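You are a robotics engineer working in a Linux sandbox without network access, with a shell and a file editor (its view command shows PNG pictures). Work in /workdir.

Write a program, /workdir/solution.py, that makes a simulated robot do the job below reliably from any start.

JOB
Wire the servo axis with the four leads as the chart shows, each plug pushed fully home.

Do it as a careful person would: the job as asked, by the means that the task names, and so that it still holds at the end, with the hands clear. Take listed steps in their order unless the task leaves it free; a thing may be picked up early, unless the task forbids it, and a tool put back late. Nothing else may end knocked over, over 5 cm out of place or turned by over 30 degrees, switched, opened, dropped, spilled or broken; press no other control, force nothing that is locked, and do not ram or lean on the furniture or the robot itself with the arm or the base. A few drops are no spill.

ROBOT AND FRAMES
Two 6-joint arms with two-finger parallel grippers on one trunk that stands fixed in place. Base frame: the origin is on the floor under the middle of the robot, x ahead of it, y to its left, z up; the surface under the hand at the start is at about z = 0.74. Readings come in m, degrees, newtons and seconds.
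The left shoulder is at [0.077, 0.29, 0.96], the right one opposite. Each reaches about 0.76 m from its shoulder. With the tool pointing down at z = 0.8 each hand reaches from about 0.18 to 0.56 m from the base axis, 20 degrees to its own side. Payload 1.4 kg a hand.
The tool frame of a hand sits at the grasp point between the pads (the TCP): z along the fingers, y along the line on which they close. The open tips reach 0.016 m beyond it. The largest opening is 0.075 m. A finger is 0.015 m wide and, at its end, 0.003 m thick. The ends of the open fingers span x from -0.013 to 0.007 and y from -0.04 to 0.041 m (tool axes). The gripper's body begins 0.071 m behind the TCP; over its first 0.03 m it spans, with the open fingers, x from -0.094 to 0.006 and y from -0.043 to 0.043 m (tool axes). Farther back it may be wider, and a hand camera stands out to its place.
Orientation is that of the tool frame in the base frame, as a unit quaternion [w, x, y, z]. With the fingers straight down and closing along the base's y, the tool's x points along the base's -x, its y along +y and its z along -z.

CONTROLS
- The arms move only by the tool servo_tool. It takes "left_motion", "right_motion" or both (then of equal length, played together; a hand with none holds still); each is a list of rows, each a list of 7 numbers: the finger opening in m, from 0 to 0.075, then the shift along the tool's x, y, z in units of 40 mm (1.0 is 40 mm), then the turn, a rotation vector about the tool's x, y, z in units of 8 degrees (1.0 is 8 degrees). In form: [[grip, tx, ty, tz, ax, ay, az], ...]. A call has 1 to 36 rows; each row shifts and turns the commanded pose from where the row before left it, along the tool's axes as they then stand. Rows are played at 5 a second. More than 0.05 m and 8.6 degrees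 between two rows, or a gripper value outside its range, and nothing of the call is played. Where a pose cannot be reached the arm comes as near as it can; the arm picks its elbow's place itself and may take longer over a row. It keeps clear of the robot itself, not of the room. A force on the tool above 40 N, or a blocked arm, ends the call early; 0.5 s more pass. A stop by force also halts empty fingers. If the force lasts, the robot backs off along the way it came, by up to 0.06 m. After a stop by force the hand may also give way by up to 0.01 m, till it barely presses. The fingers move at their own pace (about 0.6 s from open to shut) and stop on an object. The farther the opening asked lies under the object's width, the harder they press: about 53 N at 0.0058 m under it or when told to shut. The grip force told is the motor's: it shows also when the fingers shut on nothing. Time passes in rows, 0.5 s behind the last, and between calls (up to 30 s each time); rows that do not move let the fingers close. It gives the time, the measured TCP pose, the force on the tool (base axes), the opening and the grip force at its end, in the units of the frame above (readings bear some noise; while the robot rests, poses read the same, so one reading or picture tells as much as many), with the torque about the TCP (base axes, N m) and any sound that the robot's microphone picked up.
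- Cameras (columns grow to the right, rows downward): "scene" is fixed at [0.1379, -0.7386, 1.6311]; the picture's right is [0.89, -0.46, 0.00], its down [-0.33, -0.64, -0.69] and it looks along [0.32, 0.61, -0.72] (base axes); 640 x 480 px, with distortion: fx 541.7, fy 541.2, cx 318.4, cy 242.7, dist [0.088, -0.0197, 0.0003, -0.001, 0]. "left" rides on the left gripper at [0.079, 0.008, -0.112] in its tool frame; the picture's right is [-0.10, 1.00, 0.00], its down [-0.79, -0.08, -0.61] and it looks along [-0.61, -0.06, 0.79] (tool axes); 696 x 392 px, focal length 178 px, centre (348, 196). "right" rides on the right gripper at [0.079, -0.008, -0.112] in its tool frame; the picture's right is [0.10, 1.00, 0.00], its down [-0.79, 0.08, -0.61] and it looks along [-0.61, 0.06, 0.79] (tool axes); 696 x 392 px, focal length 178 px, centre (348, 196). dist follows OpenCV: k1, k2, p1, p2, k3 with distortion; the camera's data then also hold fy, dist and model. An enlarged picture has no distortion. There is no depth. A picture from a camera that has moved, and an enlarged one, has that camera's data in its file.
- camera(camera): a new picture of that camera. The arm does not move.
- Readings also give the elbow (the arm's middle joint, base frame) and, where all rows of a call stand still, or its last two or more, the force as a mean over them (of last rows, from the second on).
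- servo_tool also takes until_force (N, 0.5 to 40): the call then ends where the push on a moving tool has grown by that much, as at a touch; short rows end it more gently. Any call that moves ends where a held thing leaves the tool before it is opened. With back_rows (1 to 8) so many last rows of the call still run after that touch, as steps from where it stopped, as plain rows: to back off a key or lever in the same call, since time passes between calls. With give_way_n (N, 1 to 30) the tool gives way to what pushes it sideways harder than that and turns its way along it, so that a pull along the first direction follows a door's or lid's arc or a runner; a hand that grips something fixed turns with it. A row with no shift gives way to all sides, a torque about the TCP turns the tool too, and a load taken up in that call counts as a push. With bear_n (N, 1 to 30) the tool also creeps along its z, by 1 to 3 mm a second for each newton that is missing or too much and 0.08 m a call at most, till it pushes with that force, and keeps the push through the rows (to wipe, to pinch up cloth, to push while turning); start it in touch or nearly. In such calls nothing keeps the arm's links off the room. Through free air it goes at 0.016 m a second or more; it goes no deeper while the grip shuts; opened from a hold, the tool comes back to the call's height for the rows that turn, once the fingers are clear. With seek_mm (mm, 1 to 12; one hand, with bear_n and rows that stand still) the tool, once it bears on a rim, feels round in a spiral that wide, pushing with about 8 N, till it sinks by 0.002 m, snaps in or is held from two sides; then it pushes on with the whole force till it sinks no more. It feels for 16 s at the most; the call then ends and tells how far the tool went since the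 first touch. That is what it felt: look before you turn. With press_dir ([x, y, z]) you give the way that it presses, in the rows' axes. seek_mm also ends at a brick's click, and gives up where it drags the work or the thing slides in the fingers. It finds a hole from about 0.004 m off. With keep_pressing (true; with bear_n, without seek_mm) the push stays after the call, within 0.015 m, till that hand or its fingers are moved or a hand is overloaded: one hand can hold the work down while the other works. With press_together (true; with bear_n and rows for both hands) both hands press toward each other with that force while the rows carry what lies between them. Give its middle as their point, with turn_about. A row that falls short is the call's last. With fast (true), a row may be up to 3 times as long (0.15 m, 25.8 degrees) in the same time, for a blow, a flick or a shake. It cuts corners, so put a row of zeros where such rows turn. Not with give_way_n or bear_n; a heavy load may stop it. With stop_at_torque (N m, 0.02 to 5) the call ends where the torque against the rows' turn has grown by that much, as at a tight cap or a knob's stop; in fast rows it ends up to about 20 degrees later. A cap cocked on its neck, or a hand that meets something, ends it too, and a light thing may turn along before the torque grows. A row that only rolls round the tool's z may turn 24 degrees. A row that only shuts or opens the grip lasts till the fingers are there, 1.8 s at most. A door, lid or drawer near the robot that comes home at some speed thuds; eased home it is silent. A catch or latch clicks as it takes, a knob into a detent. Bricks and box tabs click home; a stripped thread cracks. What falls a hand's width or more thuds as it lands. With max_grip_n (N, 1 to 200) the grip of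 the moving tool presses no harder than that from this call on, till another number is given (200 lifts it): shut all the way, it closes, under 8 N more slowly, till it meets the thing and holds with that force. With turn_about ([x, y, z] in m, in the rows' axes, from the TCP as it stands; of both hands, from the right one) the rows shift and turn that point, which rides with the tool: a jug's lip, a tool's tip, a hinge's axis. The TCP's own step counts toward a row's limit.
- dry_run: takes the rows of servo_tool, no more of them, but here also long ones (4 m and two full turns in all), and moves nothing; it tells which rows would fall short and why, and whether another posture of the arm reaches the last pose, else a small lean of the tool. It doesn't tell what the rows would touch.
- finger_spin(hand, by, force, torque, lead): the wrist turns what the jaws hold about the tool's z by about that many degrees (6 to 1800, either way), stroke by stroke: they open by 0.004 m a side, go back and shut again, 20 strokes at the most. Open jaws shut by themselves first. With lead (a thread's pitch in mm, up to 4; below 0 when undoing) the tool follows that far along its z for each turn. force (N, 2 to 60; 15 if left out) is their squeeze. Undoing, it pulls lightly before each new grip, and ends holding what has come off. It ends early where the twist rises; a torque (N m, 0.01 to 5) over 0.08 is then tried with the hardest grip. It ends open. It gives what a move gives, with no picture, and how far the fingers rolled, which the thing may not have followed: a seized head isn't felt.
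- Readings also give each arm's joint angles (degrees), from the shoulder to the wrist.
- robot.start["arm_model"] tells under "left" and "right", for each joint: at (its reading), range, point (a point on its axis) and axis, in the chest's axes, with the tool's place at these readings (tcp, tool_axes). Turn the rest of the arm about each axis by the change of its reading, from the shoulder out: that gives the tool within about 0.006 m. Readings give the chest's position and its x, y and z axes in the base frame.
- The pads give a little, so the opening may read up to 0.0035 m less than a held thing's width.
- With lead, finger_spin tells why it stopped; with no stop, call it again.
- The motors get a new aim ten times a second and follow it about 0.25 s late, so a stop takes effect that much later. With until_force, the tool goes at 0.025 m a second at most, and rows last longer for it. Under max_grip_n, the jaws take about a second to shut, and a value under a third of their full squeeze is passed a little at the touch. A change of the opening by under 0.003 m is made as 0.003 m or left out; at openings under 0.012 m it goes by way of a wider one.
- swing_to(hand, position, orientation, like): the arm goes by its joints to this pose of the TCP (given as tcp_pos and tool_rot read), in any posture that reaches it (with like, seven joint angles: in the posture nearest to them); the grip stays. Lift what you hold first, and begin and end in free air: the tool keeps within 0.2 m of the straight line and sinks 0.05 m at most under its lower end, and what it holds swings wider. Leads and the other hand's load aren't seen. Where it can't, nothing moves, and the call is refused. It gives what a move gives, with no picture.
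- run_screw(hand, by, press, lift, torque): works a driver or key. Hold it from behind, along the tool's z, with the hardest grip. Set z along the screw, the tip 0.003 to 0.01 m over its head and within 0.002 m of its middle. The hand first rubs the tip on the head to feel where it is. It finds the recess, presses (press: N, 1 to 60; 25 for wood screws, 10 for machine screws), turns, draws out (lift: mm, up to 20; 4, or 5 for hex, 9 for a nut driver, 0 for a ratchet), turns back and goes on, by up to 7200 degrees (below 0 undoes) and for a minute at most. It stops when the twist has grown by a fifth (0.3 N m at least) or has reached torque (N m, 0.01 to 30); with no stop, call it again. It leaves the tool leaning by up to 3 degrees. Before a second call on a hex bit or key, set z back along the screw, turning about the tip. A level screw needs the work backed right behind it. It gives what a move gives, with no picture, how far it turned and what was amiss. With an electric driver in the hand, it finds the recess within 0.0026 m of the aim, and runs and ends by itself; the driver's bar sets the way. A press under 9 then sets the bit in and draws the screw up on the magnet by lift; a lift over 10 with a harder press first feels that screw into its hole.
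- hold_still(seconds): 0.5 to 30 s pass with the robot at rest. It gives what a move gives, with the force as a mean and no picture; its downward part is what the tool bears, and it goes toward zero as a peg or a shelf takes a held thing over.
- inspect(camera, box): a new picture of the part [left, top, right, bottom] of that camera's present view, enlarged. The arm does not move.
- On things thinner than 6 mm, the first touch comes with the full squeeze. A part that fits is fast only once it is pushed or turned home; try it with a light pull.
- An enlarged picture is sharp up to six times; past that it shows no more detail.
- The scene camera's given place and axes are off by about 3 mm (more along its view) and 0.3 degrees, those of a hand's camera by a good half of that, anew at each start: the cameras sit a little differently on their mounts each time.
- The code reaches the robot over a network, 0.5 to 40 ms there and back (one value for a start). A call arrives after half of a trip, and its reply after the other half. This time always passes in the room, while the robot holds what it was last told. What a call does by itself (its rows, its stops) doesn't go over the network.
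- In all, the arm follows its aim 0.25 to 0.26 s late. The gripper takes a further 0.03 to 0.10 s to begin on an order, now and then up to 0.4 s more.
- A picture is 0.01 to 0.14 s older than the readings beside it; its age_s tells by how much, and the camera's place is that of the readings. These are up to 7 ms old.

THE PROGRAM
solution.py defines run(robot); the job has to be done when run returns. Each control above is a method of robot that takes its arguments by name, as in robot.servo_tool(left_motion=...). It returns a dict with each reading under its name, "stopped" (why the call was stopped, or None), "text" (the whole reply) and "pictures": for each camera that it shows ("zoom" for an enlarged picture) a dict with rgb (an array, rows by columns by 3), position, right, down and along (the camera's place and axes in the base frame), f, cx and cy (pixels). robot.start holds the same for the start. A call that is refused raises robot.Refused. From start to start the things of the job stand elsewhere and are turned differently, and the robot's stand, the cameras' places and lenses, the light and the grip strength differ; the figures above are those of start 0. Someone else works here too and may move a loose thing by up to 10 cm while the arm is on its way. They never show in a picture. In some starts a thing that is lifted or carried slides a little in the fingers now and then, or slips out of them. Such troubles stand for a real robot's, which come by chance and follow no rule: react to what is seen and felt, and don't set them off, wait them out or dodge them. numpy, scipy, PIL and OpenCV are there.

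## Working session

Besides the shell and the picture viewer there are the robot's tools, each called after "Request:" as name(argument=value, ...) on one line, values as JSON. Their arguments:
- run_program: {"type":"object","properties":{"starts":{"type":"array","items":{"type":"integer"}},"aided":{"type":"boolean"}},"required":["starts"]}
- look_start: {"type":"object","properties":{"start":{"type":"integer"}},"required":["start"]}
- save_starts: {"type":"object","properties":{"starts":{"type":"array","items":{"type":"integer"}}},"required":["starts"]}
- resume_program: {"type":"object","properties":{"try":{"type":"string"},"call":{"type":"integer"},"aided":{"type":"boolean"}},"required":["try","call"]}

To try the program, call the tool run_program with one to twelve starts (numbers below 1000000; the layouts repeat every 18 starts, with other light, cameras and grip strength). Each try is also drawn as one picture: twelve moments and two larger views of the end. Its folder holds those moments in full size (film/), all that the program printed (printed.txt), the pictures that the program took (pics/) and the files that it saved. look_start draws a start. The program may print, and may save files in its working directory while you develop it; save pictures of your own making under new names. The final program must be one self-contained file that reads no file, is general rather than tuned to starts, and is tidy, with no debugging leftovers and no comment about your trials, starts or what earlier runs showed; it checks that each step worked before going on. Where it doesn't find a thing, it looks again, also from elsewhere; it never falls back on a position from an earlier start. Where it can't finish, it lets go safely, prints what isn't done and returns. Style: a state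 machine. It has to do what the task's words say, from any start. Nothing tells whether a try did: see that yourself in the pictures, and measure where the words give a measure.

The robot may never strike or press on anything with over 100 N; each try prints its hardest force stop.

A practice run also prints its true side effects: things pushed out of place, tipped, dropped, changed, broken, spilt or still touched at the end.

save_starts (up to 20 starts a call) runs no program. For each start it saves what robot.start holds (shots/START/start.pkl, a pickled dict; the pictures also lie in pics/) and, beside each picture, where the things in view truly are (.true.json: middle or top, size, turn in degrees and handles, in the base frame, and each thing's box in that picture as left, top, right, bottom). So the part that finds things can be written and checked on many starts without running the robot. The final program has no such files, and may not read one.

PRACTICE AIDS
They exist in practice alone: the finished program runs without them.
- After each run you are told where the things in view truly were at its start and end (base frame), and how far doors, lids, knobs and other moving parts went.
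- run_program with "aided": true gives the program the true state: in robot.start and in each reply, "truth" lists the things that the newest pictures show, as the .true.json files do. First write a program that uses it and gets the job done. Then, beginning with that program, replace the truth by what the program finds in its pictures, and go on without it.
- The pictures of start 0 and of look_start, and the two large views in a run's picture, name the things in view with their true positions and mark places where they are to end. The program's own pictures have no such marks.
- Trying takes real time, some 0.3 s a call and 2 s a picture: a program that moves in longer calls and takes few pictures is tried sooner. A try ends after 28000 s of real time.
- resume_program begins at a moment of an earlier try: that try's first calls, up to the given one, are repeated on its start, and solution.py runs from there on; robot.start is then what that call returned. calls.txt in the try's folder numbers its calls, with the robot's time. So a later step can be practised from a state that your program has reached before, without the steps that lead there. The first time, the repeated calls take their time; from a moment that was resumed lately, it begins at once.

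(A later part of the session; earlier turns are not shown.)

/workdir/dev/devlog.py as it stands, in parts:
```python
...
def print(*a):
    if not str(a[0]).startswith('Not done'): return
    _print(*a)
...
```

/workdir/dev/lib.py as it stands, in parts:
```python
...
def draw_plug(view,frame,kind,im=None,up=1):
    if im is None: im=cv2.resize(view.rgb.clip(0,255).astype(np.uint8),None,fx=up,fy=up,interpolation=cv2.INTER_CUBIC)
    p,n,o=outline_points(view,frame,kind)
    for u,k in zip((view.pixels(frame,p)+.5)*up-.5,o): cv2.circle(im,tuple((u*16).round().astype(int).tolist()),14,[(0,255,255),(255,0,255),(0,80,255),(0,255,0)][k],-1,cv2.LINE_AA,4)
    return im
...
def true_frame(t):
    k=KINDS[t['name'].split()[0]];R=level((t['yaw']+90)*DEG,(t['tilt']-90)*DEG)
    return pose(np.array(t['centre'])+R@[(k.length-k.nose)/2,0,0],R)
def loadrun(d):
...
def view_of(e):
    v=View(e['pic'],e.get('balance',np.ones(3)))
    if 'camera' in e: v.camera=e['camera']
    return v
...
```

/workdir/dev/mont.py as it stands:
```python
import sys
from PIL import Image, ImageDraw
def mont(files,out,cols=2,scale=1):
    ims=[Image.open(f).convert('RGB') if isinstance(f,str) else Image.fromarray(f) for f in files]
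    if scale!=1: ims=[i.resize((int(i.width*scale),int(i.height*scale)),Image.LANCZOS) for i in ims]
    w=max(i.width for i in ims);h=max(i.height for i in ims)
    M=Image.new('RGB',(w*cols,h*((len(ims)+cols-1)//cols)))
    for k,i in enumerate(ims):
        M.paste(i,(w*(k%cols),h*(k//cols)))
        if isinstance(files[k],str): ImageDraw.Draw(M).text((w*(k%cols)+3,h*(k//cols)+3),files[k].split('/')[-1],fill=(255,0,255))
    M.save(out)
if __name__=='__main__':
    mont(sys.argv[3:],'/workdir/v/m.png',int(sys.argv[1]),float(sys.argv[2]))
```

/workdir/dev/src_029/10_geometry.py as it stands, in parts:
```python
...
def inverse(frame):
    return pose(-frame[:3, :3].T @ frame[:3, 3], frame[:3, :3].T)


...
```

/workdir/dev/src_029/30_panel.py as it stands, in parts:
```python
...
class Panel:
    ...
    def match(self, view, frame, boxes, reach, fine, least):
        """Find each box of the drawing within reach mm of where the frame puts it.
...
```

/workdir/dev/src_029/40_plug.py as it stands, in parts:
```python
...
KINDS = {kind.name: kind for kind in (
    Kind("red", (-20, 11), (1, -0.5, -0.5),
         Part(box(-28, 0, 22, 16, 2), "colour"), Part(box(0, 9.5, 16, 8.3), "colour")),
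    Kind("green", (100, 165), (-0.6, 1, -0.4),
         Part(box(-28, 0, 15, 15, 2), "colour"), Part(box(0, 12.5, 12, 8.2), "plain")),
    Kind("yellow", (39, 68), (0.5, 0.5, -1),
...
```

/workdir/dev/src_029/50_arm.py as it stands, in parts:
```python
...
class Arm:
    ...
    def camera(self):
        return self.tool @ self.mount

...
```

```bash
cd /workdir; cat src/40_plug.py; cat dev/devlog.py; cat dev/off.py; cat dev/tr.sh
```

```text
# ---------------------------------------------------------------- the plugs
# A plug's frame has x along its nose, y across its width and z up, with the origin in the
# shoulder that lies against the panel once it is home. Sizes are in millimetres.

def box(begin, end, width, height, rounding=0.0):
    corners = np.array([(x, a * (width / 2 - rounding), b * (height / 2 - rounding))
                        for x in (begin + rounding, end - rounding) for a in (-1, 1) for b in (-1, 1)])
    if rounding:
        octant = np.array([(a, b, 4 - a - b) for a in range(5) for b in range(5 - a)], float)
        octant *= rounding / np.linalg.norm(octant, axis=1, keepdims=True)
        corners = np.concatenate([corner + octant * np.sign(corner - corners.mean(0)) for corner in corners])
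    return corners * MM


def lathe(*rings):
    """A round part from its rings, each as its place along x and its diameter."""
    around = np.linspace(0, 2 * np.pi, 32, endpoint=False)
    return np.concatenate([np.c_[np.full(32, x), d / 2 * np.cos(around), d / 2 * np.sin(around)]
                           for x, d in rings]) * MM


class Part:
    """A convex piece of a plug; look is "colour", "black" or "plain"."""

    def __init__(self, points, look):
        self.points, self.look = points, look
        self.planes = np.unique(ConvexHull(points).equations.round(6), axis=0)

    def hides(self, eye, points, grown):
        """Which points the part, grown by that much, hides from the eye."""
        start = self.planes[:, :3] @ eye + self.planes[:, 3] - grown
        rate = (points - eye) @ self.planes[:, :3].T
        with np.errstate(divide="ignore", invalid="ignore"):
            crossing = -start / rate
        enters = np.where(rate < 0, crossing, 0).max(axis=1)
        leaves = np.where(rate > 0, crossing, 1).min(axis=1)
        return enters < leaves


class Kind:
    """The shape and colour of one lead's plugs."""

    def __init__(self, name, hues, tint, body, nose, *trim, is_round=False):
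        self.name, self.hues, self.tint, self.is_round = name, hues, np.array(tint, np.float32), is_round
        self.width, self.height = np.ptp(body.points[:, 1:], axis=0)
        self.length, self.nose = -body.points[:, 0].min(), nose.points[:, 0].max()
        self.middle = np.array([-self.length / 2, 0, 0])
        rear = -self.length / MM
        self.parts = [body, nose, Part(lathe((rear, 8.2), (rear - 10.2, 5.6)), "black"), *trim]
        self.corners = box(rear, self.nose / MM, self.width / MM, self.height / MM)
        face = body.points[body.points[:, 0] < 0.7 * MM - self.length] * (0, 1, 1)
        self.rims = [Part(np.concatenate([face - [self.length + x, 0, 0] for x in (0, 0.1 * MM)]), "colour"),
                     Part(lathe((rear - 10.2, 5.6), (rear - 10.3, 5.6)), "black")]
        self.cable = Part(lathe((rear - 10.2, 4), (rear - 22, 4)), "colour")

    def covers(self, plug, place):
        """Whether the place lies on a plug with that pose, as seen from above."""
        x, y, _ = carry(inverse(upright(plug, self)[0]), place)
        return -self.length - 8 * MM < x < self.nose + 5 * MM and abs(y) < self.width / 2 + 3 * MM

    def mask(self, view):
        """Where the picture has this lead's colour."""
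        hue, saturation, value = cv2.split(cv2.cvtColor(view.rgb, cv2.COLOR_RGB2HSV))
        low, high = self.hues
        vivid = (saturation > np.interp(value, (215, 245), (0.34, 0.22))) & (saturation * value > 22)
        coloured = ((hue - low) % 360 < high - low) & vivid
        return cv2.morphologyEx(coloured.astype(np.uint8), cv2.MORPH_CLOSE, np.ones((3, 3)))


KINDS = {kind.name: kind for kind in (
    Kind("red", (-20, 11), (1, -0.5, -0.5),
         Part(box(-28, 0, 22, 16, 2), "colour"), Part(box(0, 9.5, 16, 8.3), "colour")),
    Kind("green", (100, 165), (-0.6, 1, -0.4),
         Part(box(-28, 0, 15, 15, 2), "colour"), Part(box(0, 12.5, 12, 8.2), "plain")),
    Kind("yellow", (39, 68), (0.5, 0.5, -1),
         Part(box(-32, 0, 26, 15, 2), "colour"), Part(box(0, 8.5, 15, 5.7), "plain")),
    Kind("orange", (12, 38), (1, -0.2, -0.8),
         Part(lathe((-34, 14), (-23.8, 20), (-8.8, 20)), "colour"), Part(lathe((0, 11.8), (11.5, 11.8)), "plain"),
         Part(lathe((-8.8, 20.2), (-0.4, 20.2)), "plain"), is_round=True),
)}


def outline_points(view, frame, kind, *more):
    """Points on the visible outlines of a plug's parts, their outward normals in the picture, and their parts."""
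    eye = inverse(frame)[:3, 3]
    points, normals, owners = [], [], []
    for index, part in enumerate([*kind.parts, *more]):
        pixels = view.pixels(frame, part.points)
        ring = cv2.convexHull(pixels.astype(np.float32), returnPoints=False).ravel()
        after = np.roll(ring, -1)
        edges = pixels[after] - pixels[ring]
        lengths = np.maximum(np.hypot(*edges.T), 1e-9)
        ends = np.cumsum(lengths)
        stations = np.arange(0.5, ends[-1], max(2.0, view.f / np.linalg.norm(eye) * 0.7 * MM))
        on = np.searchsorted(ends, stations)
        share = ((ends[on] - stations) / lengths[on])[:, None]
        found = share * part.points[ring[on]] + (1 - share) * part.points[after[on]]
        outward = edges[on][:, ::-1] * (1, -1) / lengths[on, None]
        outward *= np.sign(np.sum(outward * (pixels[ring[on]] - pixels.mean(0)), axis=1))[:, None]
        nearer = found + 0.6 * MM * (eye - found) / np.linalg.norm(eye)
        free = np.ones(len(found), bool)
        for other in kind.parts:
            if other is not part:
                free &= ~other.hides(eye, nearer, 0.1 * MM)
        points.append(found[free])
        normals.append(outward[free])
        owners.append(np.full(free.sum(), index))
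    return np.concatenate(points), np.concatenate(normals), np.concatenate(owners)


def find_edges(view, frame, kind, reach):
    """Look across the plug's outline for the picture's edges, up to reach pixels to either side.

    Gives the outline's points, normals and parts, the edges' pixels and how clear each edge is (0 to 1).
    """
    points, normals, owners = outline_points(view, frame, kind)
    pixels = view.pixels(frame, points)
    inside = view.holds(pixels, 3)
    points, normals, owners, pixels = points[inside], normals[inside], owners[inside], pixels[inside]
    if len(points) == 0:
        return points, normals, owners, pixels, np.zeros(0)
    steps = np.arange(-int(reach) - 4, int(reach) + 5)
    lines = pixels[:, None] + steps[:, None] * normals[:, None]
    along = (normals[:, ::-1] * (1, -1))[:, None]
    rgb = sum(sample(view.rgb, lines + side * along) for side in (-1, 0, 1)) / 3
    rgb = cv2.GaussianBlur(rgb, (5, 1), 0.9)
    outer, inner = rgb[:, 3:-1] + rgb[:, 4:], rgb[:, 1:-3] + rgb[:, :-4]
    total = (outer + inner).mean(axis=2) + 40
    tinted = (inner - outer) @ kind.tint / total
    darker = (outer - inner).max(axis=2) / total * (inner.max(axis=2) < 1.1 * inner.min(axis=2) + 60)
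    changed = np.abs((outer - inner).mean(axis=2)) / total
    looks = np.array([part.look for part in kind.parts])[owners][:, None]
    strength = np.where(looks == "colour", tinted, np.where(looks == "black", darker, changed))
    offsets = steps[2:-2]
    peaks = (strength[:, 1:-1] >= strength[:, :-2]) & (strength[:, 1:-1] >= strength[:, 2:])
    best = 1 + np.argmax(peaks * strength[:, 1:-1] / (1 + (offsets[1:-1] / reach) ** 2), axis=1)
    rows = np.arange(len(points))
    height = strength[rows, best]
    found = offsets[best] + peak_shift(strength[rows, best - 1], height, strength[rows, best + 1])
    clear = np.clip((height - 0.03) / 0.15, 0, 1) * peaks[rows, best - 1]
    return points, normals, owners, pixels + found[:, None] * normals, clear


def track_plug(view, frame, kind, prior, reach):
    """Fit the plug to the picture from a pose that is up to reach metres off.

    Gives the pose, and for the body and the nose the share of its visible outline that lies on an edge.
    """
    sharpness = view.f / frame[2, 3]
    last = max(1.5, 0.5 * MM * sharpness)
    for search in np.r_[np.geomspace(max(reach * sharpness, last), last, 5), last]:
        points, normals, owners, targets, clear = find_edges(view, frame, kind, search)
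        if np.sum(owners == 0) < 8:
            return frame, 0.0, 0.0
        plain = np.array([part.look == "plain" for part in kind.parts])[owners]
        weights = clear * np.where(plain, 0.5 if search < 1.5 * MM * sharpness else 0.1, 1.0) / 4
        frame, miss = fit_pose(view, frame, points, targets, normals, weights, max(search / 4, 0.5), prior)
    borne = np.clip(3 * clear, 0, 1) * (np.abs(miss) < last)
    return frame, borne[owners == 0].mean(), (borne[owners == 1].sum() + 4) / (np.sum(owners == 1) + 8)


class Ground:
    """A square of the table as a picture shows it: where it has a lead's colour, is dark, or can be seen at all."""

    GAINS = {"colour": (2, -0.5, -1), "black": (-0.5, 2.5, -1), "plain": (-1, 0, 0), "around": (-0.4, 0, 0)}
    STENCIL = 52 * MM

    def __init__(self, view, kind, room, centre, reach, step, thickness=None):
        self.view, self.kind, self.step, self.eye = view, kind, step, view.camera[:3, 3]
        self.border = round(self.STENCIL / step)
        offsets = step * np.arange(-round(reach / step) - self.border, round(reach / step) + self.border + 1)
        height = max(centre[2], TABLE_Z + (thickness or kind.height) / 2)
        self.spots = np.stack(np.meshgrid(centre[0] + offsets, centre[1] + offsets, height), -1)[:, :, 0]
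        pixels = view.pixels(inverse(view.camera), self.spots)
        seen = view.holds(pixels) & ~room.hides(self.eye, self.spots) & (np.abs(self.spots[..., 0] - 0.54) < 0.34)
        own, brightness = sample(kind.mask(view), pixels) * seen, sample(view.rgb.max(axis=2), pixels)
        usual = np.percentile(brightness[own > 0], 70) if own.any() else 0
        gleam = brightness > max(0.95 * usual, 1.1 * np.median(brightness))
        own = np.maximum(own, gleam * cv2.morphologyEx(own, cv2.MORPH_CLOSE, self.disc(7 * MM)))
        dark = seen * (brightness < 0.4 * usual)
        self.maps = np.dstack([own, dark, seen]).astype(np.float32)

    def disc(self, diameter):
        return cv2.getStructuringElement(cv2.MORPH_ELLIPSE, (2 * round(diameter / self.step / 2) + 1,) * 2)

    def thick_spots(self):
        """Places where the colour is too thick to be a cable alone, the thickest first."""
        disc = self.disc(12 * MM).astype(np.float32)
        density = cv2.filter2D(self.maps[..., 0], -1, disc / disc.sum())
        density += 0.3 * cv2.GaussianBlur(self.maps[..., 0], (0, 0), 7 * MM / self.step)
        found = []
        while density.max() > 0.85:
            found.append(self.spots[np.unravel_index(density.argmax(), density.shape)])
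            density[np.linalg.norm(self.spots - found[-1], axis=2) < 14 * MM] = 0
        return found

    def cable_spots(self):
        """Level frames along the thin, clear stretches of the colour."""
        own = self.maps[..., 0] > 0
        depth = cv2.distanceTransform(own.astype(np.uint8), cv2.DIST_L2, 5)
        ridge = self.spots[own & (depth >= cv2.dilate(depth, np.ones((3, 3))))]
        coloured, frames = self.spots[own], []
        for spot in ridge:
            if all(np.linalg.norm(spot - frame[:3, 3]) > 8 * MM for frame in frames):
                near = coloured[np.linalg.norm(coloured - spot, axis=1) < 12 * MM, :2] - spot[:2]
                squares, axes = np.linalg.eigh(near.T @ near / len(near))
                if squares[0] < (2.2 * MM) ** 2 and squares[1] > (5.5 * MM) ** 2:
                    frames.append(pose(spot, level(np.arctan2(axes[1, 1], axes[0, 1]))))
        return frames

    def cells(self, points):
        """The columns and rows in which the picture shows those points."""
        rays = points - self.eye
        flat = self.eye + rays * (self.spots[0, 0, 2] - self.eye[2]) / np.minimum(rays[..., 2:], -0.01)
        return (flat - self.spots[0, 0])[..., :2] / self.step

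    def stencil(self, plug):
        """The gain of each map round a plug with that pose, scaled so that a perfect match gives about 1."""
        corner = self.cells(carry(plug, self.kind.middle)) - self.border
        parts, eye = self.kind.parts + [self.kind.cable], carry(inverse(plug), self.eye)
        labels = np.zeros((2 * self.border + 1,) * 2, np.uint8)
        for index in np.argsort([-abs(eye[0] - part.points[:, 0].mean()) for part in parts]):
            hull = cv2.convexHull(np.round(8 * (self.cells(carry(plug, parts[index].points)) - corner)).astype(np.int32))
            cv2.fillConvexPoly(labels, hull, int(index) + 2, shift=3)
        labels[(cv2.dilate(labels, self.disc(10 * MM)) > 0) & (cv2.dilate(labels, self.disc(2 * MM)) == 0)] = 1
        gains = np.array([(0, 0, 0), self.GAINS["around"], *(self.GAINS[part.look] for part in parts)], np.float32)[labels]
        return gains / np.float32(np.sum(gains[..., 0] > 0) + np.sum(gains[..., 1] > 0))

    def likeness(self, plug):
        middle = tuple(map(float, self.cells(carry(plug, self.kind.middle))))
        return np.sum(self.stencil(plug) * cv2.getRectSubPix(self.maps, (2 * self.border + 1,) * 2, middle))

    def likely(self, attitudes, count):
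        """The few poses with these attitudes that cover the colours best."""
        spots = self.spots[self.border:-self.border, self.border:-self.border]
        centre = spots.mean(axis=(0, 1))
        remote = 0.3 * np.linalg.norm(spots - centre, axis=2) / 0.05
        found = []
        for axes in attitudes:
            plug = pose(centre, axes) @ pose(-self.kind.middle)
            scores = cv2.matchTemplate(self.maps, self.stencil(plug), cv2.TM_CCORR) - remote
            best = np.unravel_index(scores.argmax(), scores.shape)
            found.append((scores[best], pose(spots[best] - centre) @ plug))
        chosen = []
        for _, plug in sorted(found, key=lambda entry: -entry[0]):
            if len(chosen) < count and all(gap(plug, other)[0] > 0.012 or gap(plug, other)[1] > 25 * DEG for other in chosen):
                chosen.append(plug)
        return chosen

    def plug(self, expected=None):
        """The pose of the plug that lies about the middle of the square, or None.

        An expected attitude is tried first. Most plugs lie flat, so other attitudes have to fit clearly better.
        """
        def all_round(pitches, rolls):
            return [level(*np.radians([heading, pitch, roll])) for heading in range(0, 360, 12) for pitch in pitches
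                    for roll in rolls if roll == 0 or not self.kind.is_round]

        rounds = [(all_round([0], [0]), 0.0), (all_round([0], [90]), 0.06),
                  (all_round([-25, 25], [0, 90]) + all_round([0], [-40, 40]), 0.15)]
        if expected is not None:
            rounds.insert(0, ([level(heading * DEG) @ expected[:3, :3] for heading in (-8, 0, 8)], -0.12))
        camera, best, support, found = self.view.camera, 1.4, 0.0, None
        for attitudes, handicap in rounds:
            if handicap > 0.1 and support > 0.85:
                break
            for guess in self.likely(attitudes, 3):
                guess = inverse(camera) @ guess
                frame, body, nose = track_plug(self.view, guess, self.kind, (guess, spread_of(6, 10)), 4 * MM)
                score = self.likeness(camera @ frame) + body + 0.4 * nose - handicap
                if score > best:
                    best, support, found = score, body, camera @ frame
        return found


class Edges:
    """How clearly the picture changes across a direction: in any way, and away from a lead's colour."""

    def __init__(self, view, tint, blur):
        smooth = np.log(cv2.GaussianBlur(view.rgb, (0, 0), blur) + 12)
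        down, right = (blur * np.gradient(smooth, axis=axis) for axis in (0, 1))
        self.tensor = np.dstack([(a * b).sum(axis=2) for a, b in ((right, right), (right, down), (down, down))])
        self.fading = -np.dstack([right @ tint, down @ tint])

    def across(self, pixels, normals, coloured):
        """How clear an edge lies at each point of an outline; from -0.2 to 1."""
        xx, xy, yy = np.moveaxis(sample(self.tensor, pixels), -1, 0)
        x, y = normals.T
        square = np.maximum(xx * x * x + 2 * xy * x * y + yy * y * y, 0)
        change = np.maximum(np.sqrt(square) - np.sqrt(np.maximum(xx + yy - square, 0)), 0)
        fading = np.sum(sample(self.fading, pixels) * normals, axis=-1)
        change, fading = change / (change + 0.06), np.maximum(fading / (np.abs(fading) + 0.02), -0.2)
        return np.where(coloured, 0.3 * change + 0.7 * fading, change)


def held_plug(view, kind, expected):
    """The pose in the view of the plug between the fingers, and how clearly it shows (0 to 1).

    It may have slid along the pads or turned about the grip; less often it is wedged askew.
    """
    def frame_at(shift, angles):
        return expected @ pose(kind.middle + shift, level(*angles)) @ pose(-kind.middle)

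    # blur in mm; then steps, and their number to either side, for x, y, z in mm and yaw, pitch, roll in degrees
    stages = ((0.4, (3, 0.6, 0.6, 5, 4, 0), (2, 1, 16, 2, 8, 0)), (0.3, (2, 0.4, 0.4, 2.5, 2, 4), (1, 2, 2, 1, 1, 3)),
              (0.17, (1, 0.2, 0.2, 1, 1, 1.3), (3, 3, 5, 2, 3, 1)))
    best, sharpness = np.zeros(6), view.f / expected[2, 3]
    count = len(outline_points(view, expected, kind)[0])
    for blur, steps, halves in stages:
        edges, found = Edges(view, kind.tint, blur * MM * sharpness), []
        ranges = [middle + step * np.arange(-half, half + 1)
                  for middle, step, half in zip(best, np.multiply(steps, spread_of(1, 1)), halves)]
        shifts = grid(*ranges[:3])
        for angles in grid(*ranges[3:5], [0] if kind.is_round else ranges[5]):
            frame = frame_at(best[:3], angles)
            points, normals, owners = outline_points(view, frame, kind, *kind.rims)
            apart = cdist(*[view.pixels(frame, points)] * 2) > 1.2 * MM * sharpness
            single = np.all(apart | (owners[:, None] <= owners), axis=1)
            pixels = view.pixels(expected, carry(inverse(expected) @ frame, points[single]) + (shifts - best[:3])[:, None])
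            clear = edges.across(pixels, normals[single], owners[single] == 0)
            slid = (shifts[:, 0] / 0.004) ** 2 + (shifts[:, 2] / 0.003) ** 2 + (angles[1] / (5 * DEG)) ** 2
            askew = np.sum((angles[::2] / (2 * DEG)) ** 2)
            scores = (clear - 0.25).sum(axis=1) / count - 0.035 * np.log1p(slid) - 0.02 * np.log1p(askew)
            index = np.argmax(scores)
            found.append((scores[index], clear[index].mean(), *shifts[index], *angles))
        clarity, best = max(found)[1], np.array(max(found)[2:])
    return frame_at(best[:3], best[3:]), clarity


def proud_by(view, kind, home):
    """How far a plug stands out of the socket that has that pose in the view, and how clearly it shows."""
    edges = Edges(view, kind.tint, 0.3 * MM * view.f / home[2, 3])
    points, normals, owners = outline_points(view, home, kind)
    points, normals, owners = (values[owners != 1] for values in (points, normals, owners))
    shifts = grid(np.arange(-12, 1.1, 0.25), np.arange(-1, 1.1, 0.25), 0) * MM
    clear = edges.across(view.pixels(home, points + shifts[:, None]), normals, owners == 0).mean(axis=1)
    return -shifts[clear.argmax(), 0], clear.max()


def upright(plug, kind):
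    """The plug's frame, rolled by quarter turns so that z points up, and whether the plug lies on its side."""
    roll = np.arctan2(plug[2, 1], plug[2, 2])
    if kind.is_round:
        return plug @ pose(axes=level(0, 0, -roll)), False
    quarters = round(roll / (90 * DEG))
    return plug @ pose(axes=level(0, 0, -quarters * 90 * DEG)), quarters % 2 == 1


import pickle, time as _time, traceback
np.set_printoptions(precision=1, suppress=True, linewidth=200)
LOG = []
NOTES = {}
TRACE = open('trace.txt', 'w', buffering=1)
T0 = _time.time()
import builtins
def say(*a): builtins.print(*a, file=TRACE)
def show(T): return f"{T[:3,3]*1000} {np.array([heading_of(T),np.arcsin(np.clip(T[2,0],-1,1)),np.arctan2(T[2,1],T[2,2])])/DEG}"
def hpr(T): return np.array([heading_of(T),np.arcsin(np.clip(T[2,0],-1,1)),np.arctan2(T[2,1],T[2,2])])/DEG
_call = Link.call
NPIC = [0]
def _logged(self, control, **k):
    o = _call(self, control, **k)
    LOG.append(dict(name=control, args=k, out=o, readings={a: b for a, b in self.readings.items() if a not in ('pictures', 'truth', 'text', 'arm_model')}, notes=dict(NOTES)))
    extra = [l for l in o.get('text', '').split('\n') if l and not l.startswith(('stops so far', 'left_', 'right_', 'chest', 'time', 'right joints', 'left joints'))]
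    if control == 'servo_tool' and (extra or o.get('stopped')): say('      !', N(), o.get('stopped'), str(extra)[:260])
    return o
Link.call = _logged
_look = Arm.look
def _looked(self, *a, **k):
    v = _look(self, *a, **k); LOG[-1].update(camera=v.camera, balance=self.balance, side=self.side, tool=self.tool, at=a[0]); return v
Arm.look = _looked
def truth_plugs(colour):
    for e in LOG[::-1]:
        if 'truth' in e['out']: return [(np.array(t['centre']) * 1000, (t['yaw'] + 270) % 360 - 180, t['tilt']) for t in e['out']['truth'] if t['name'] == colour + ' plug']
    return []
import io
SNAPS = {}
BASE = [0]
class _P(pickle.Pickler):
    def persistent_id(self, o):
        if isinstance(o, Link): return ('link',)
        if isinstance(o, Panel): return ('panel',)
        if isinstance(o, Kind): return ('kind', o.name)
        if isinstance(o, type) and globals().get(o.__name__) is o and o.__module__ == Link.__module__: return ('class', o.__name__)
        if isinstance(o, np.ndarray) and o.size > 100000: return ('none',)
def freeze(w):
    f = io.BytesIO(); _P(f).dump(w.__dict__); return f.getvalue()
def thaw(blob, robot):
    link = Link(robot)
    class U(pickle.Unpickler):
        def persistent_load(self, p):
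            return {'link': lambda: link, 'panel': Panel, 'kind': lambda: KINDS[p[1]], 'class': lambda: globals()[p[1]], 'none': lambda: None}[p[0]]()
    w = Wiring.__new__(Wiring); w.__dict__.update(U(io.BytesIO(blob)).load())
    for k, v in globals().get('FRESH', {}).items(): w.__dict__.setdefault(k, v)
    return w
def snap(w, name):
    SNAPS[N()] = (name, freeze(w), {a: b for a, b in w.link.readings.items() if a not in ('pictures', 'truth', 'arm_model')})
    pickle.dump(SNAPS, open('snaps.pkl', 'wb'))
def N(): return BASE[0] + len(LOG)
def _wrap(name, after=None, state=False):
    f = getattr(Wiring, name)
    def g(self, *a, **k):
        if state:
            if _time.time() - T0 > globals().get('WATCHDOG', 1300): raise RuntimeError('watchdog')
            snap(self, name)
            NOTES.update(state=name, socket=self.socket and self.socket.name, colour=self.socket and self.kind.name)
            say(f"{name.upper()} {self.socket.name if self.socket else ''} call {N()} t={self.link.readings['time']:.0f} real={_time.time()-T0:.0f}")
        r = f(self, *a, **k)
        if after: after(self, r, *a)
        return r
    g.__name__ = name
    setattr(Wiring, name, g)
def _mid(self, F): return F @ pose([(self.kind.nose - self.kind.length) / 2, 0, 0])
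def _plug(self, r, *a):
    LOG[-1].update(plug=r, place=a[0], expected=a[1] if len(a) > 1 else None)
    say('   plug', N(), None if r is None else show(_mid(self, r)), 'true', sorted(truth_plugs(self.kind.name), key=lambda t: np.linalg.norm(t[0] / 1000 - a[0]))[:1])
def _held(self, r, *a):
    LOG[-1].update(plug=self.arm.tool @ inverse(self.held)); h = self.held
    say('   held', N(), r, 'tip', carry(h, [0, 0, .016]) * 1000, 'tilt/yaw/lean', np.array([np.arctan2(h[0, 2], -h[2, 2]), np.arcsin(-h[0, 1]), np.arcsin(h[2, 1])]) / DEG, 'w', self.arm.reading('grip_width'), NOTES.get('clarity'))
def _mouth(self, r, *a):
    if r is not None: LOG[-1].update(plug=self.arm.tool @ inverse(self.held))
    say('   mouth', N(), None if r is None else r * 1000, hpr(inverse(self.mouth) @ self.arm.tool @ inverse(self.held)) if r is not None else '', 'F', np.array(self.arm.reading('wrist_force')), 'true', *[f'{t[0]} {t[1]:.0f} {t[2]}' for t in truth_plugs(self.kind.name) if t[0][2] > 775 and abs(t[0][1] - 1000 * self.arm.tool[1, 3]) < 25])
SETS = []
def _set(self, r, *a): say('   SETBACK', a[1] if len(a) > 1 else ''); SETS.append(f"{self.socket.name}:{NOTES.get('state')}")
for _n in DEV_STATES if 'DEV_STATES' in globals() else 'survey choose reach grip let_go draw_out put_down carry_over align enter push back_off release finish drag check regrip shift_grip'.split():
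    if hasattr(Wiring, _n): _wrap(_n, state=True)
_wrap('find', lambda s, r: say('   grasp', s.grasp and s.grasp.manner, s.grasp and s.grasp.on_side, 'tow' if s.towing else '', 'true', truth_plugs(s.kind.name)), True)
_wrap('see_plug', _plug); _wrap('see_held', _held); _wrap('see_mouth', _mouth); _wrap('setback', _set)
_wrap('release', lambda s, r: say('   after', *[f'{t[0]} {t[1]:.0f} {t[2]}' for t in truth_plugs(s.kind.name)]))
_pb = proud_by
def proud_by(v, k, h):
    r = _pb(v, k, h); LOG[-1].update(plug=v.camera @ h @ pose([-r[0], 0, 0])); say('   proud', N(), round(r[0] * 1000, 2), round(float(r[1]), 2)); return r
_hp = held_plug
def held_plug(*a):
    r = _hp(*a); NOTES['clarity'] = round(float(r[1]), 2); return r
_print = print
def print(*a):
    if not str(a[0]).startswith('Not done'): return
    _print(*a)
_wrap('see_chart', lambda s, r: say('   chart', r and (show(r[0]), r[1]['green'])))
_wrap('learn', lambda s, r, c, f: say('   sighting', len(f[1]), show(s.panel), np.abs(c.misses(c.unknowns)[-6:])))
_wrap('go', lambda s, r, *a: r or say('   no go', show(a[0])))
def run(robot):
    if 'RESUME' in globals():
        name, blob, readings = pickle.load(open(f'/workdir/runs/{RESUME[0]}/snaps.pkl', 'rb'))[RESUME[1]]
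        w = thaw(blob, robot); BASE[0] = RESUME[1]; name = RESUME[2] if len(RESUME) > 2 else name
        if 'left_tcp_pos' not in robot.start: w.link.readings = readings
        drift = np.abs(np.subtract(readings[w.arm.side + '_tcp_pos'], w.arm.reading('tcp_pos'))).max()
        say('resumed', name, 'drift', drift)
    else:
        w, name = Wiring(robot), 'survey'
    try:
        state = getattr(w, name)
        while state:
            state = state()
    except Exception:
        say(traceback.format_exc()); _print(traceback.format_exc()[-600:])
    finally:
        _print(f"done {sum(s.done for s in w.sockets)} real {_time.time()-T0:.0f}s setbacks {len(SETS)} {' '.join(x.split(':')[1] for x in SETS)[:150]}")
        for e in LOG:
            for p in (e['out'].get('pictures') or {}).values(): p['rgb'] = None
        pickle.dump(dict(start=robot.start, log=LOG, panel=w.panel, base=BASE[0]), open('log.pkl', 'wb'))
# offline access to a snapshot: w = state('028_start0', 110)
import pickle,glob,io,sys,time
for _f in sorted(glob.glob('/workdir/src/[1-7]*.py')): exec(compile(open(_f).read(),_f,'exec'))
np.set_printoptions(precision=1,suppress=True,linewidth=200)
def hpr(T): return np.array([heading_of(T),np.arcsin(np.clip(T[2,0],-1,1)),np.arctan2(T[2,1],T[2,2])])/DEG
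def show(T): return f"{T[:3,3]*1000} {hpr(T)}"
_S={}; _PN=[]
def state(run,call):
    if run not in _S: _S[run]=pickle.load(open(f'/workdir/runs/{run}/snaps.pkl','rb'))
    name,blob,readings=_S[run][call]
    link=Link.__new__(Link); link.readings=readings; link.sounds=''
    class U(pickle.Unpickler):
        def persistent_load(self,p): return {'link':lambda:link,'panel':lambda:None,'kind':lambda:KINDS[p[1]],'class':lambda:globals()[p[1]],'none':lambda:None}[p[0]]()
    w=Wiring.__new__(Wiring); w.__dict__.update(U(io.BytesIO(blob)).load()); return w
#!/bin/bash
# compact trace: dev/tr.sh RUN [from-call] [to-call]
python3 - "$@" <<'PY'
import sys,re
a=int(sys.argv[2]) if len(sys.argv)>2 else 0; b=int(sys.argv[3]) if len(sys.argv)>3 else 1e9; c=0
for l in open(f'/workdir/runs/{sys.argv[1]}/trace.txt'):
    m=re.search(r' call (\d+) t=',l)
    if m: c=int(m.group(1))
    if not a<=c<=b or 'sighting' in l: continue
    l=re.sub(r' t=\d+ real=\d+','',l.rstrip()); l=re.sub(r'array|\(|\)|,','',l); l=re.sub(r'\. ',' ',l); l=re.sub(r'\.\]',']',l); l=re.sub(r' +',' ',l).replace('[ ','[').replace(' ]',']').replace('tilt/yaw/lean ','')
    print(l[:170])
PY
```

```bash
cd /workdir; cat dev/t_show.py; cat dev/sm.py; python3 dev/sm.py 029_start4; dev/tr.sh 029_start4 300 345
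```

```text
from lib import *
# usage: t_show.py run cols scale call[:colour]...
d=sys.argv[1]; d=d if '/' in d else '/workdir/runs/'+d
start,log=loadrun(d); base=pickle.load(open(d+'/log.pkl','rb')).get('base',0); ims=[]
for a in sys.argv[4:]:
    e=log[int(a.split(':')[0])-1-base]; v=view_of(e); im=v.rgb.clip(0,255).astype(np.uint8).copy()
    if e.get('plug') is not None and not a.endswith(':'): im=draw_plug(v,inverse(v.camera)@e['plug'],KINDS[e['notes']['colour']],im)
    s=float(sys.argv[3]); im=cv2.resize(im,None,fx=s,fy=s,interpolation=cv2.INTER_AREA)
    cv2.putText(im,a+' '+str(e['notes'].get('state')),(4,16),0,.5,(255,0,255),1); ims.append(im)
mont(ims,'/workdir/v/m.png',int(sys.argv[2]))
# one line per socket: states with peck/push counts and setbacks
import sys,re,glob
for d in sorted(sum((glob.glob(f'/workdir/runs/{a}*') for a in sys.argv[1:]),[])):
    print(d.split('/')[-1]); out=''; cur=None; st=None; n=0
    for l in open(d+'/trace.txt'):
        m=re.match(r'([A-Z_]+) (.*) call (\d+) t=',l)
        if m:
            if st in('ENTER','PUSH'): out+=str(n)
            st,n=m.group(1),0
            if st in('CHOOSE','SURVEY','FINISH'): continue
            if m.group(2)!=cur and st!='CHECK': cur=m.group(2); out+=f'\n  {cur}@{m.group(3)}:'
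            out+={'FIND':' F','REACH':'r','GRIP':'g','DRAW_OUT':'','CARRY_OVER':'','ALIGN':' a','ENTER':'E','PUSH':'P','RELEASE':' ok','CHECK':' c','LET_GO':'l','PUT_DOWN':'D','BACK_OFF':'b','SHIFT_GRIP':'S','DRAG':' DRAG','REGRIP':' REGRIP'}.get(st,st)
        elif l.startswith('   mouth'): n+=1
        elif l.startswith('   grasp') and ' tow ' in l: out+='t'
        elif l.startswith('   proud'): out+=l.split()[2]
        elif 'SETBACK' in l: out+='['+l.split('SETBACK')[1].strip().replace('the ','')[:28]+']'
        elif '      !' in l and 'snap' not in l: out+='<'+l.split(None,2)[2].strip()[:36]+'>'
        elif 'Traceback' in l: out+=' TRACEBACK'
    print(out.replace(' c[socket cannot be made out]','').lstrip('\n'))
029_start4
  drive ENC@34: Frg aE2P4 ok c-0.0
  motor ENC@65: Fr[fingers did not get down]l Fr[fingers did not get down]l Fr[fingers did not get down]l F[no plug to take hold of] DRAGl FrgDSl FrgDSl FrgDS[hand did not get behind plug]l FrgDSg[fingers did not close on plu]l Frg aE3P4 ok c-0.0
  drive MOTOR@261: FrgDSgDS[hand did not get behind plug]l Frg aE2P4 ok c-0.5
  motor MOTOR@321: Fr[plug is not where it was] Fr[plug is not where it was] Fr[plug is not where it was] F[no plug to take hold of] DRAG[no cable to take hold of] Fr[plug is not where it was] Fr[plug is not where it was] Fr[plug is not where it was] c0.25 c0.25
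  drive IN@359: FrgDSg aE2P3 ok c-0.0
  controller NET@396: FrgDSg aE2P4 ok c-0.5
  drive 24 V@432: FtrgDl Frg aE2P3 ok c-0.0
  supply OUT@478: Frg aE3P4 ok c-0.0 c-0.0 c-0.25 c-0.0
DRAW_OUT drive MOTOR call 301
CARRY_OVER drive MOTOR call 301
ALIGN drive MOTOR call 302
 held 303 True tip [-19.6 0 -3.8] [45 -1 -0] w 0.0182 0.61
 mouth 304 [-24.9 0.8 -0.7] [0.6 0.5 -0.3] F [-0.8 -1.1 0.6] true [427 -165 784] -1 90
ENTER drive MOTOR call 304
 mouth 306 [0 0.2 10.1] [0.1 -0.2 -0.2] F [-6.8 -1.4 0.9] true [452 -165 795] -2 89
 mouth 308 [2.4 0.9 0.7] [0.1 0.3 -0] F [-4.2 -0.6 -1.5] true [454 -165 785] -1 90
PUSH drive MOTOR call 308
 mouth 310 [3.7 0.9 0.7] [-0.2 0.2 0] F [-4.7 -0.8 -0.6] true [456 -164 785] -2 89
 mouth 312 [6.9 0.9 0.8] [-0.3 0.5 -0] F [-4.7 0.9 -0.4] true [459 -164 785] -2 89
 mouth 314 [7.6 0.8 0.9] [-0.2 0.5 -0] F [-3.9 -0.1 -0.7] true [460 -164 785] -2 89
 ! 315 None ['heard: snap']
 mouth 316 [11.9 0.8 1] [-0.1 0.9 -0.1] F [0.7 1.5 -3.3] true [464 -165 785] -1 90
RELEASE drive MOTOR call 316
 after [394 -191 751] -167 96 [464 -165 785] -1 89
CHECK drive MOTOR call 319
 proud 321 -0.5 0.78
CHOOSE drive MOTOR call 321
FIND motor MOTOR call 321
 plug 324 [378.2 -200.7 754.3] [-170.2 7.3 0.4] true [[394 -191 751] -167.0 96]
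 grasp 46 0 0 True 18 False true [[394 -191 751] -167.0 96 [464 -165 785] -1.0 89]
REACH motor MOTOR call 324
 plug 326 None true [[394 -192 751] -165.0 96]
 SETBACK the plug is not where it was
FIND motor MOTOR call 326
 plug 329 [378.2 -201.7 753.9] [-168.4 7.4 -0.8] true [[394 -192 751] -165.0 96]
 grasp 42 0 0 True 18 False true [[394 -192 751] -165.0 96 [464 -165 785] -1.0 89]
REACH motor MOTOR call 329
 plug 331 None true [[394 -192 751] -165.0 96]
 SETBACK the plug is not where it was
FIND motor MOTOR call 331
 plug 334 [378.1 -200.8 754.4] [-168.3 7.5 2.6] true [[394 -192 751] -165.0 96]
 grasp 42 12 0 True 18 False true [[394 -192 751] -165.0 96 [464 -165 785] -1.0 89]
REACH motor MOTOR call 334
 plug 336 None true [[394 -193 751] -164.0 96]
 SETBACK the plug is not where it was
FIND motor MOTOR call 336
 plug 339 [378.3 -203.1 754.2] [-167.4 7.8 0.5] true [[394 -193 751] -164.0 96]
 SETBACK no plug to take hold of
 grasp None None true [[394 -193 751] -164.0 96 [464 -165 785] -1.0 89]
DRAG motor MOTOR call 339
 SETBACK no cable to take hold of
FIND motor MOTOR call 339
 plug 342 [378.5 -202.6 754] [-167.4 7.7 0.1] true [[394 -193 751] -164.0 96]
 grasp 46 12 0 True 18 False true [[394 -193 751] -164.0 96 [464 -165 785] -1.0 89]
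REACH motor MOTOR call 342
 plug 344 None true [[394 -193 751] -163.0 96]
 SETBACK the plug is not where it was
FIND motor MOTOR call 344
 plug 347 [378.4 -203.5 754.1] [-166.4 7.6 1.4] true [[394 -193 751] -163.0 96]
 grasp 46 0 0 True 18 False true [[394 -193 751] -163.0 96 [464 -165 785] -1.0 89]
```

```bash
cd /workdir/dev; python3 t_show.py 029_start4 2 0.8 323: 324 326: 331:; cat lib.py
```

```text
import pickle,time,sys,glob,json,os
for _f in sorted(glob.glob('/workdir/src/[1-4]*.py')): exec(compile(open(_f).read(),_f,'exec'))
np.set_printoptions(precision=2,suppress=True,linewidth=200)
sys.path.insert(0,'/workdir/dev')
from mont import mont
def draw_plug(view,frame,kind,im=None,up=1):
    if im is None: im=cv2.resize(view.rgb.clip(0,255).astype(np.uint8),None,fx=up,fy=up,interpolation=cv2.INTER_CUBIC)
    p,n,o=outline_points(view,frame,kind)
    for u,k in zip((view.pixels(frame,p)+.5)*up-.5,o): cv2.circle(im,tuple((u*16).round().astype(int).tolist()),14,[(0,255,255),(255,0,255),(0,80,255),(0,255,0)][k],-1,cv2.LINE_AA,4)
    return im
def loadpic(p):
    c={k:np.array(v) if isinstance(v,list) else v for k,v in json.load(open(p+'.json')).items()}
    c['rgb']=np.array(Image.open(p+'.png').convert('RGB')); return c
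def true_frame(t):
    k=KINDS[t['name'].split()[0]];R=level((t['yaw']+90)*DEG,(t['tilt']-90)*DEG)
    return pose(np.array(t['centre'])+R@[(k.length-k.nose)/2,0,0],R)
def loadrun(d):
    L=pickle.load(open(d+'/log.pkl','rb'))
    files=[f for f in sorted(glob.glob(d+'/pics/*.png'),key=lambda f:int(f.split('/')[-1].split('_')[0])) if not f.split('/')[-1].startswith('000_')]
    pics=[p for e in L['log'] for p in (e['out'].get('pictures') or {}).values()]
    assert len(files)==len(pics),(len(files),len(pics))
    class Lazy(dict):
        def __getitem__(s,k):
            return np.array(Image.open(s['file']).convert('RGB')) if k=='rgb' else dict.__getitem__(s,k)
    i=0
    for e in L['log']:
        for k,p in (e['out'].get('pictures') or {}).items():
            e['pic']=Lazy(p,file=files[i]);i+=1
    return L['start'],L['log']
def all_truth(start,log):
    out={}
    for e in [start]+[x['out'] for x in log]:
        for t in e.get('truth',[]):
            if 'lead' not in t['name']: out[t['name'],tuple(round(c,2) for c in t['centre'])]=t
    return list(out.values())
def tool_of(r,side):
    w,x,y,z=r[side+'_tool_rot']; return pose(r[side+'_tcp_pos'],Rotation.from_quat([x,y,z,w]).as_matrix())
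def show(T): return f"{T[:3,3]*1000} {turn_vector(T)/DEG}"
def view_of(e):
    v=View(e['pic'],e.get('balance',np.ones(3)))
    if 'camera' in e: v.camera=e['camera']
    return v
def hpr(F): return np.array([heading_of(F),np.arcsin(F[2,0]),np.arctan2(F[2,1],F[2,2])])/DEG
```

View /workdir/v/m.png

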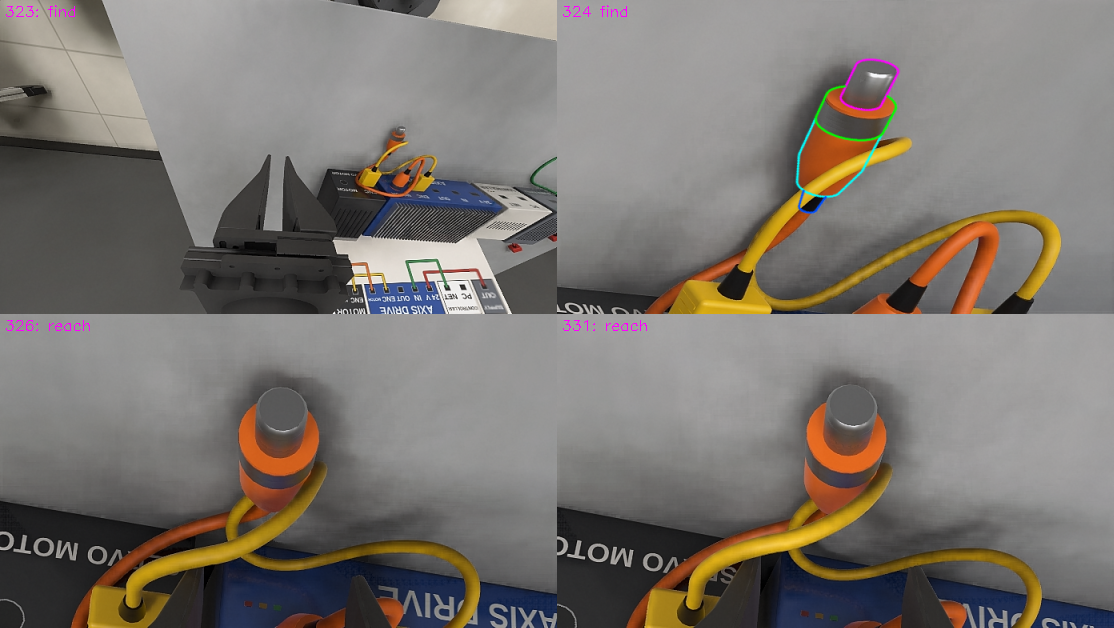

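```bash
cd /workdir/dev; cat > t_x.py <<'E'
from lib import *
start,log=loadrun('/workdir/runs/029_start4'); ims=[]
for c in (324,326):
    e=log[c-1]; v=view_of(e); im=v.rgb.clip(0,255).astype(np.uint8).copy()
    for t in e['out']['truth']:
        if t['name'] in('orange plug','yellow plug'):
            print(c,t['name'],t['centre'],t['yaw'],t['tilt'])
            im=draw_plug(v,inverse(v.camera)@true_frame(t),KINDS[t['name'].split()[0]],im)
    print(v.camera[:3,3], e['readings']['right_joint angles'], e['pic'].get('age_s'))
    ims.append(im)
mont(ims,'/workdir/v/m.png',2)
E
python3 t_x.py; grep sighting ../runs/029_start4/trace.txt
```

```text
324 yellow plug [0.463, -0.225, 0.785] 90.0 90
324 yellow plug [0.463, -0.122, 0.785] -90.0 90
324 orange plug [0.394, -0.191, 0.751] 103.0 96
324 orange plug [0.464, -0.165, 0.785] -91.0 89
[ 0.27 -0.42  1.03] [-17.9, 19.8, 0.0, 95.8, 60.4, 88.6, -17.7] 0.082
326 yellow plug [0.463, -0.225, 0.785] 90.0 90
326 yellow plug [0.463, -0.122, 0.785] -90.0 90
326 orange plug [0.394, -0.192, 0.751] 105.0 96
326 orange plug [0.464, -0.165, 0.785] -91.0 89
[ 0.24 -0.23  0.84] [20.4, 9.7, 0.0, 147.8, -19.9, 94.6, 8.8] 0.064
   sighting 82 [474.4 -96.4 785. ] [-3.1  0.   0. ] [0.  0.  0.1 0.1 0.1 0. ]
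   sighting 38 [474.3 -83.7 785. ] [-0.4  0.   0. ] [0.1 0.2 0.2 0.2 0.3 0.3]
   sighting 54 [469.7 -81.  785. ] [-0.1  0.   0. ] [0.1 1.2 0.1 0.4 0.1 0.2]
   sighting 58 [469.8 -80.7 785. ] [-0.1  0.   0. ] [0.1 1.  0.1 0.  0.2 0.3]
   sighting 62 [469.9 -81.2 785. ] [-0.  0.  0.] [0.7 0.  0.1 0.6 0.3 0.3]
   sighting 49 [470.3 -80.9 785. ] [-0.  0.  0.] [0.5 0.7 0.7 0.2 0.5 0.4]
   sighting 62 [470.5 -81.2 785. ] [-0.1  0.   0. ] [0.1 0.7 0.6 0.2 0.1 0.2]
   sighting 74 [468.1 -84.1 785. ] [-0.4  0.   0. ] [0.  0.1 0.1 0.2 0.1 0.1]
   sighting 53 [464.4 -87.8 785. ] [-0.9  0.   0. ] [0.2 0.1 0.  0.2 0.  0.2]
   sighting 58 [462.3 -89.6 785. ] [-1.2  0.   0. ] [0.2 0.8 0.1 0.4 0.1 0.5]
   sighting 80 [462.4 -89.5 785. ] [-1.2  0.   0. ] [0.4 1.6 0.6 0.5 0.5 0.2]
   sighting 67 [462.6 -89.2 785. ] [-1.2  0.   0. ] [0.6 0.9 0.3 0.4 0.3 0.1]
   sighting 54 [462.7 -89.1 785. ] [-1.2  0.   0. ] [0.2 0.1 0.3 0.1 0.2 0.3]
   sighting 58 [462.8 -89.1 785. ] [-1.2  0.   0. ] [0.1 0.2 0.5 0.1 0.3 0.1]
```

View /workdir/v/m.png

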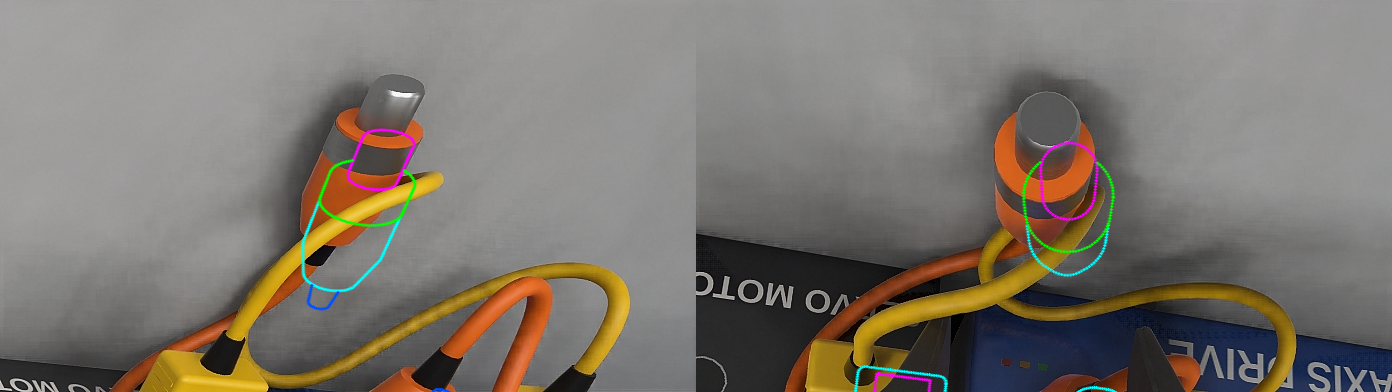

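```bash
cd /workdir; python3 - <<'E'
import glob,re,numpy as np,collections
for d in sorted(glob.glob('runs/029_*')):
    c=collections.defaultdict(list); st=None
    for l in open(d+'/trace.txt'):
        m=re.match(r'([A-Z_]+) (.*) call (\d+) t=',l)
        if m: st=m.group(1); so=m.group(2)
        if l.startswith('   held') and 'True' in l and st=='ALIGN': c[0].append(l.split()[-1])
    print(d[5:],' '.join(c[0]))
E
python3 dev/sm.py 029_start5 029_start8 029_start13; dev/tr.sh 029_start5 325 345
```

```text
029_start0 0.71 0.68 0.59 0.58 0.49 0.49 0.38 0.51
029_start10 0.74 0.75 0.62 0.65 0.59 0.51 0.66 0.58
029_start11 0.67 0.65 0.58 0.57 0.5 0.51 0.56 0.57
029_start12 0.75 0.72 0.61 0.64 0.54 0.54 0.63 0.61
029_start13 0.75 0.72 0.61 0.58 0.63 0.63
029_start2 0.73 0.73 0.64 0.63 0.59 0.57 0.7 0.62
029_start4 0.72 0.74 0.61 0.54 0.55 0.63 0.67
029_start5 0.68 0.65 0.62 0.59 0.52 0.47 0.32 0.26 0.27 0.49 0.62
029_start6 0.73 0.72 0.63 0.64 0.55 0.6 0.68 0.68
029_start7 0.7 0.74 0.73 0.6 0.65 0.58 0.48 0.64 0.64
029_start8 0.73 0.74 0.59 0.64 0.57 0.68 0.56
029_start9 0.69 0.73 0.67 0.65 0.59 0.57 0.68 0.61
029_start13
  drive ENC@34: FrgDSg aE2P4 ok c-0.5
  motor ENC@72: Frg aE2P3 ok c-0.75
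  drive MOTOR@99: FtrgDl F[no plug to take hold of]t DRAG[fingers did not close on cab]l FtrgDl F[no plug to take hold of]t DRAG[no cable to take hold of] F[no plug to take hold of]t DRAG[no cable to take hold of] F[no plug to take hold of]t DRAG[no cable to take hold of]
  motor MOTOR@199: F[no plug to take hold of]t DRAG[no cable to take hold of] F[no plug to take hold of]t DRAG[no cable to take hold of] F[no plug to take hold of]t DRAG[no cable to take hold of] F[no plug to take hold of]t DRAG[no cable to take hold of]
  drive IN@199: FrgDSgDSg aE2P3 ok c-0.5
  controller NET@247: FrgDSg aE2P4 ok c-0.5
  drive 24 V@283: FtrgDl Frg aE2P3 ok c-0.25
  supply OUT@336: FrgDSg aE2P4 ok c-0.0 c-0.25 c-0.25 c-0.25
029_start5
  drive ENC@35: FrgDSg aE2P4 ok c-0.25
  motor ENC@76: Frg aE2P4 ok c-0.0
  drive MOTOR@105: FtrgDl FrgDSgDSgDSg aE2P4 ok c-0.5
  motor MOTOR@174: Frg aE2P4 ok c-0.5 c-0.0 c-0.0 c-0.5
  drive IN@210: FtrgDl Frg aE3P3 ok c-0.75
  controller NET@256: FrgDSg aE2P4 ok c-0.25
  drive 24 V@293: FrgDSl FrgDSl FrgDSg aE[panel is not where it was se]1b aE[panel is not where it was se]1b aDSl FrgD[plug had to be laid down aga]SgD[plug had to be laid down aga]S[hand did not get behind plug]l Frg aE2P4 ok c-0.75
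  supply OUT@426: Frg aE3P4 ok c-0.25 c-0.25 c-0.25 c-0.5
029_start8
  drive ENC@34: Frg aE2P4 ok c-0.0
  motor ENC@64: Frg aE2P4 ok c0.25
  drive MOTOR@93: F[no plug to take hold of] DRAGl FtrgDl Frg aE2P3 ok c-0.75
  motor MOTOR@151: Frg aE2P4 ok c-0.5 c-0.0 c-0.0 c-0.5
  drive IN@188: FrgDSgD[plug did not get to free tab]l FrgDSl FrgDSl FrgDSl FrgD[plug had to be laid down aga]Sl FrgD[plug had to be laid down aga]Sl Frg aE2P3 ok c-0.5
  controller NET@330: FrgDSl FrgDSl FrgDSl FrgDSl FrgD[plug had to be laid down aga]Sl FrgD[plug had to be laid down aga]Sl FrgD[plug had to be laid down aga]Sl FrgD[plug had to be laid down aga]Sl FrgD[plug had to be laid down aga]Sl Fr[fingers did not get down]l FrgD[plug had to be laid down aga]Sl FrgD[plug had to be laid down aga]Sl
  drive 24 V@497: Fr<None ['heard: thud']>[fingers did not get down]l Frg aE2P3 ok c0.25
  supply OUT@539: Frg aE TRACEBACK
REACH drive 24 V call 328
 plug 330 [307 301 747.3] [-126.8 1.3 -0.4] true [[319 296 748] 52.0 90]
GRIP drive 24 V call 334
 held 337 True tip [-14.2 0.4 -3.9] [-23 0 -0] w 0.0211 0.77
DRAW_OUT drive 24 V call 337
PUT_DOWN drive 24 V call 337
SHIFT_GRIP drive 24 V call 339
GRIP drive 24 V call 344
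 held 347 True tip [-18.5 0 -2.9] [46 -0 0] w 0.0211 0.35
```

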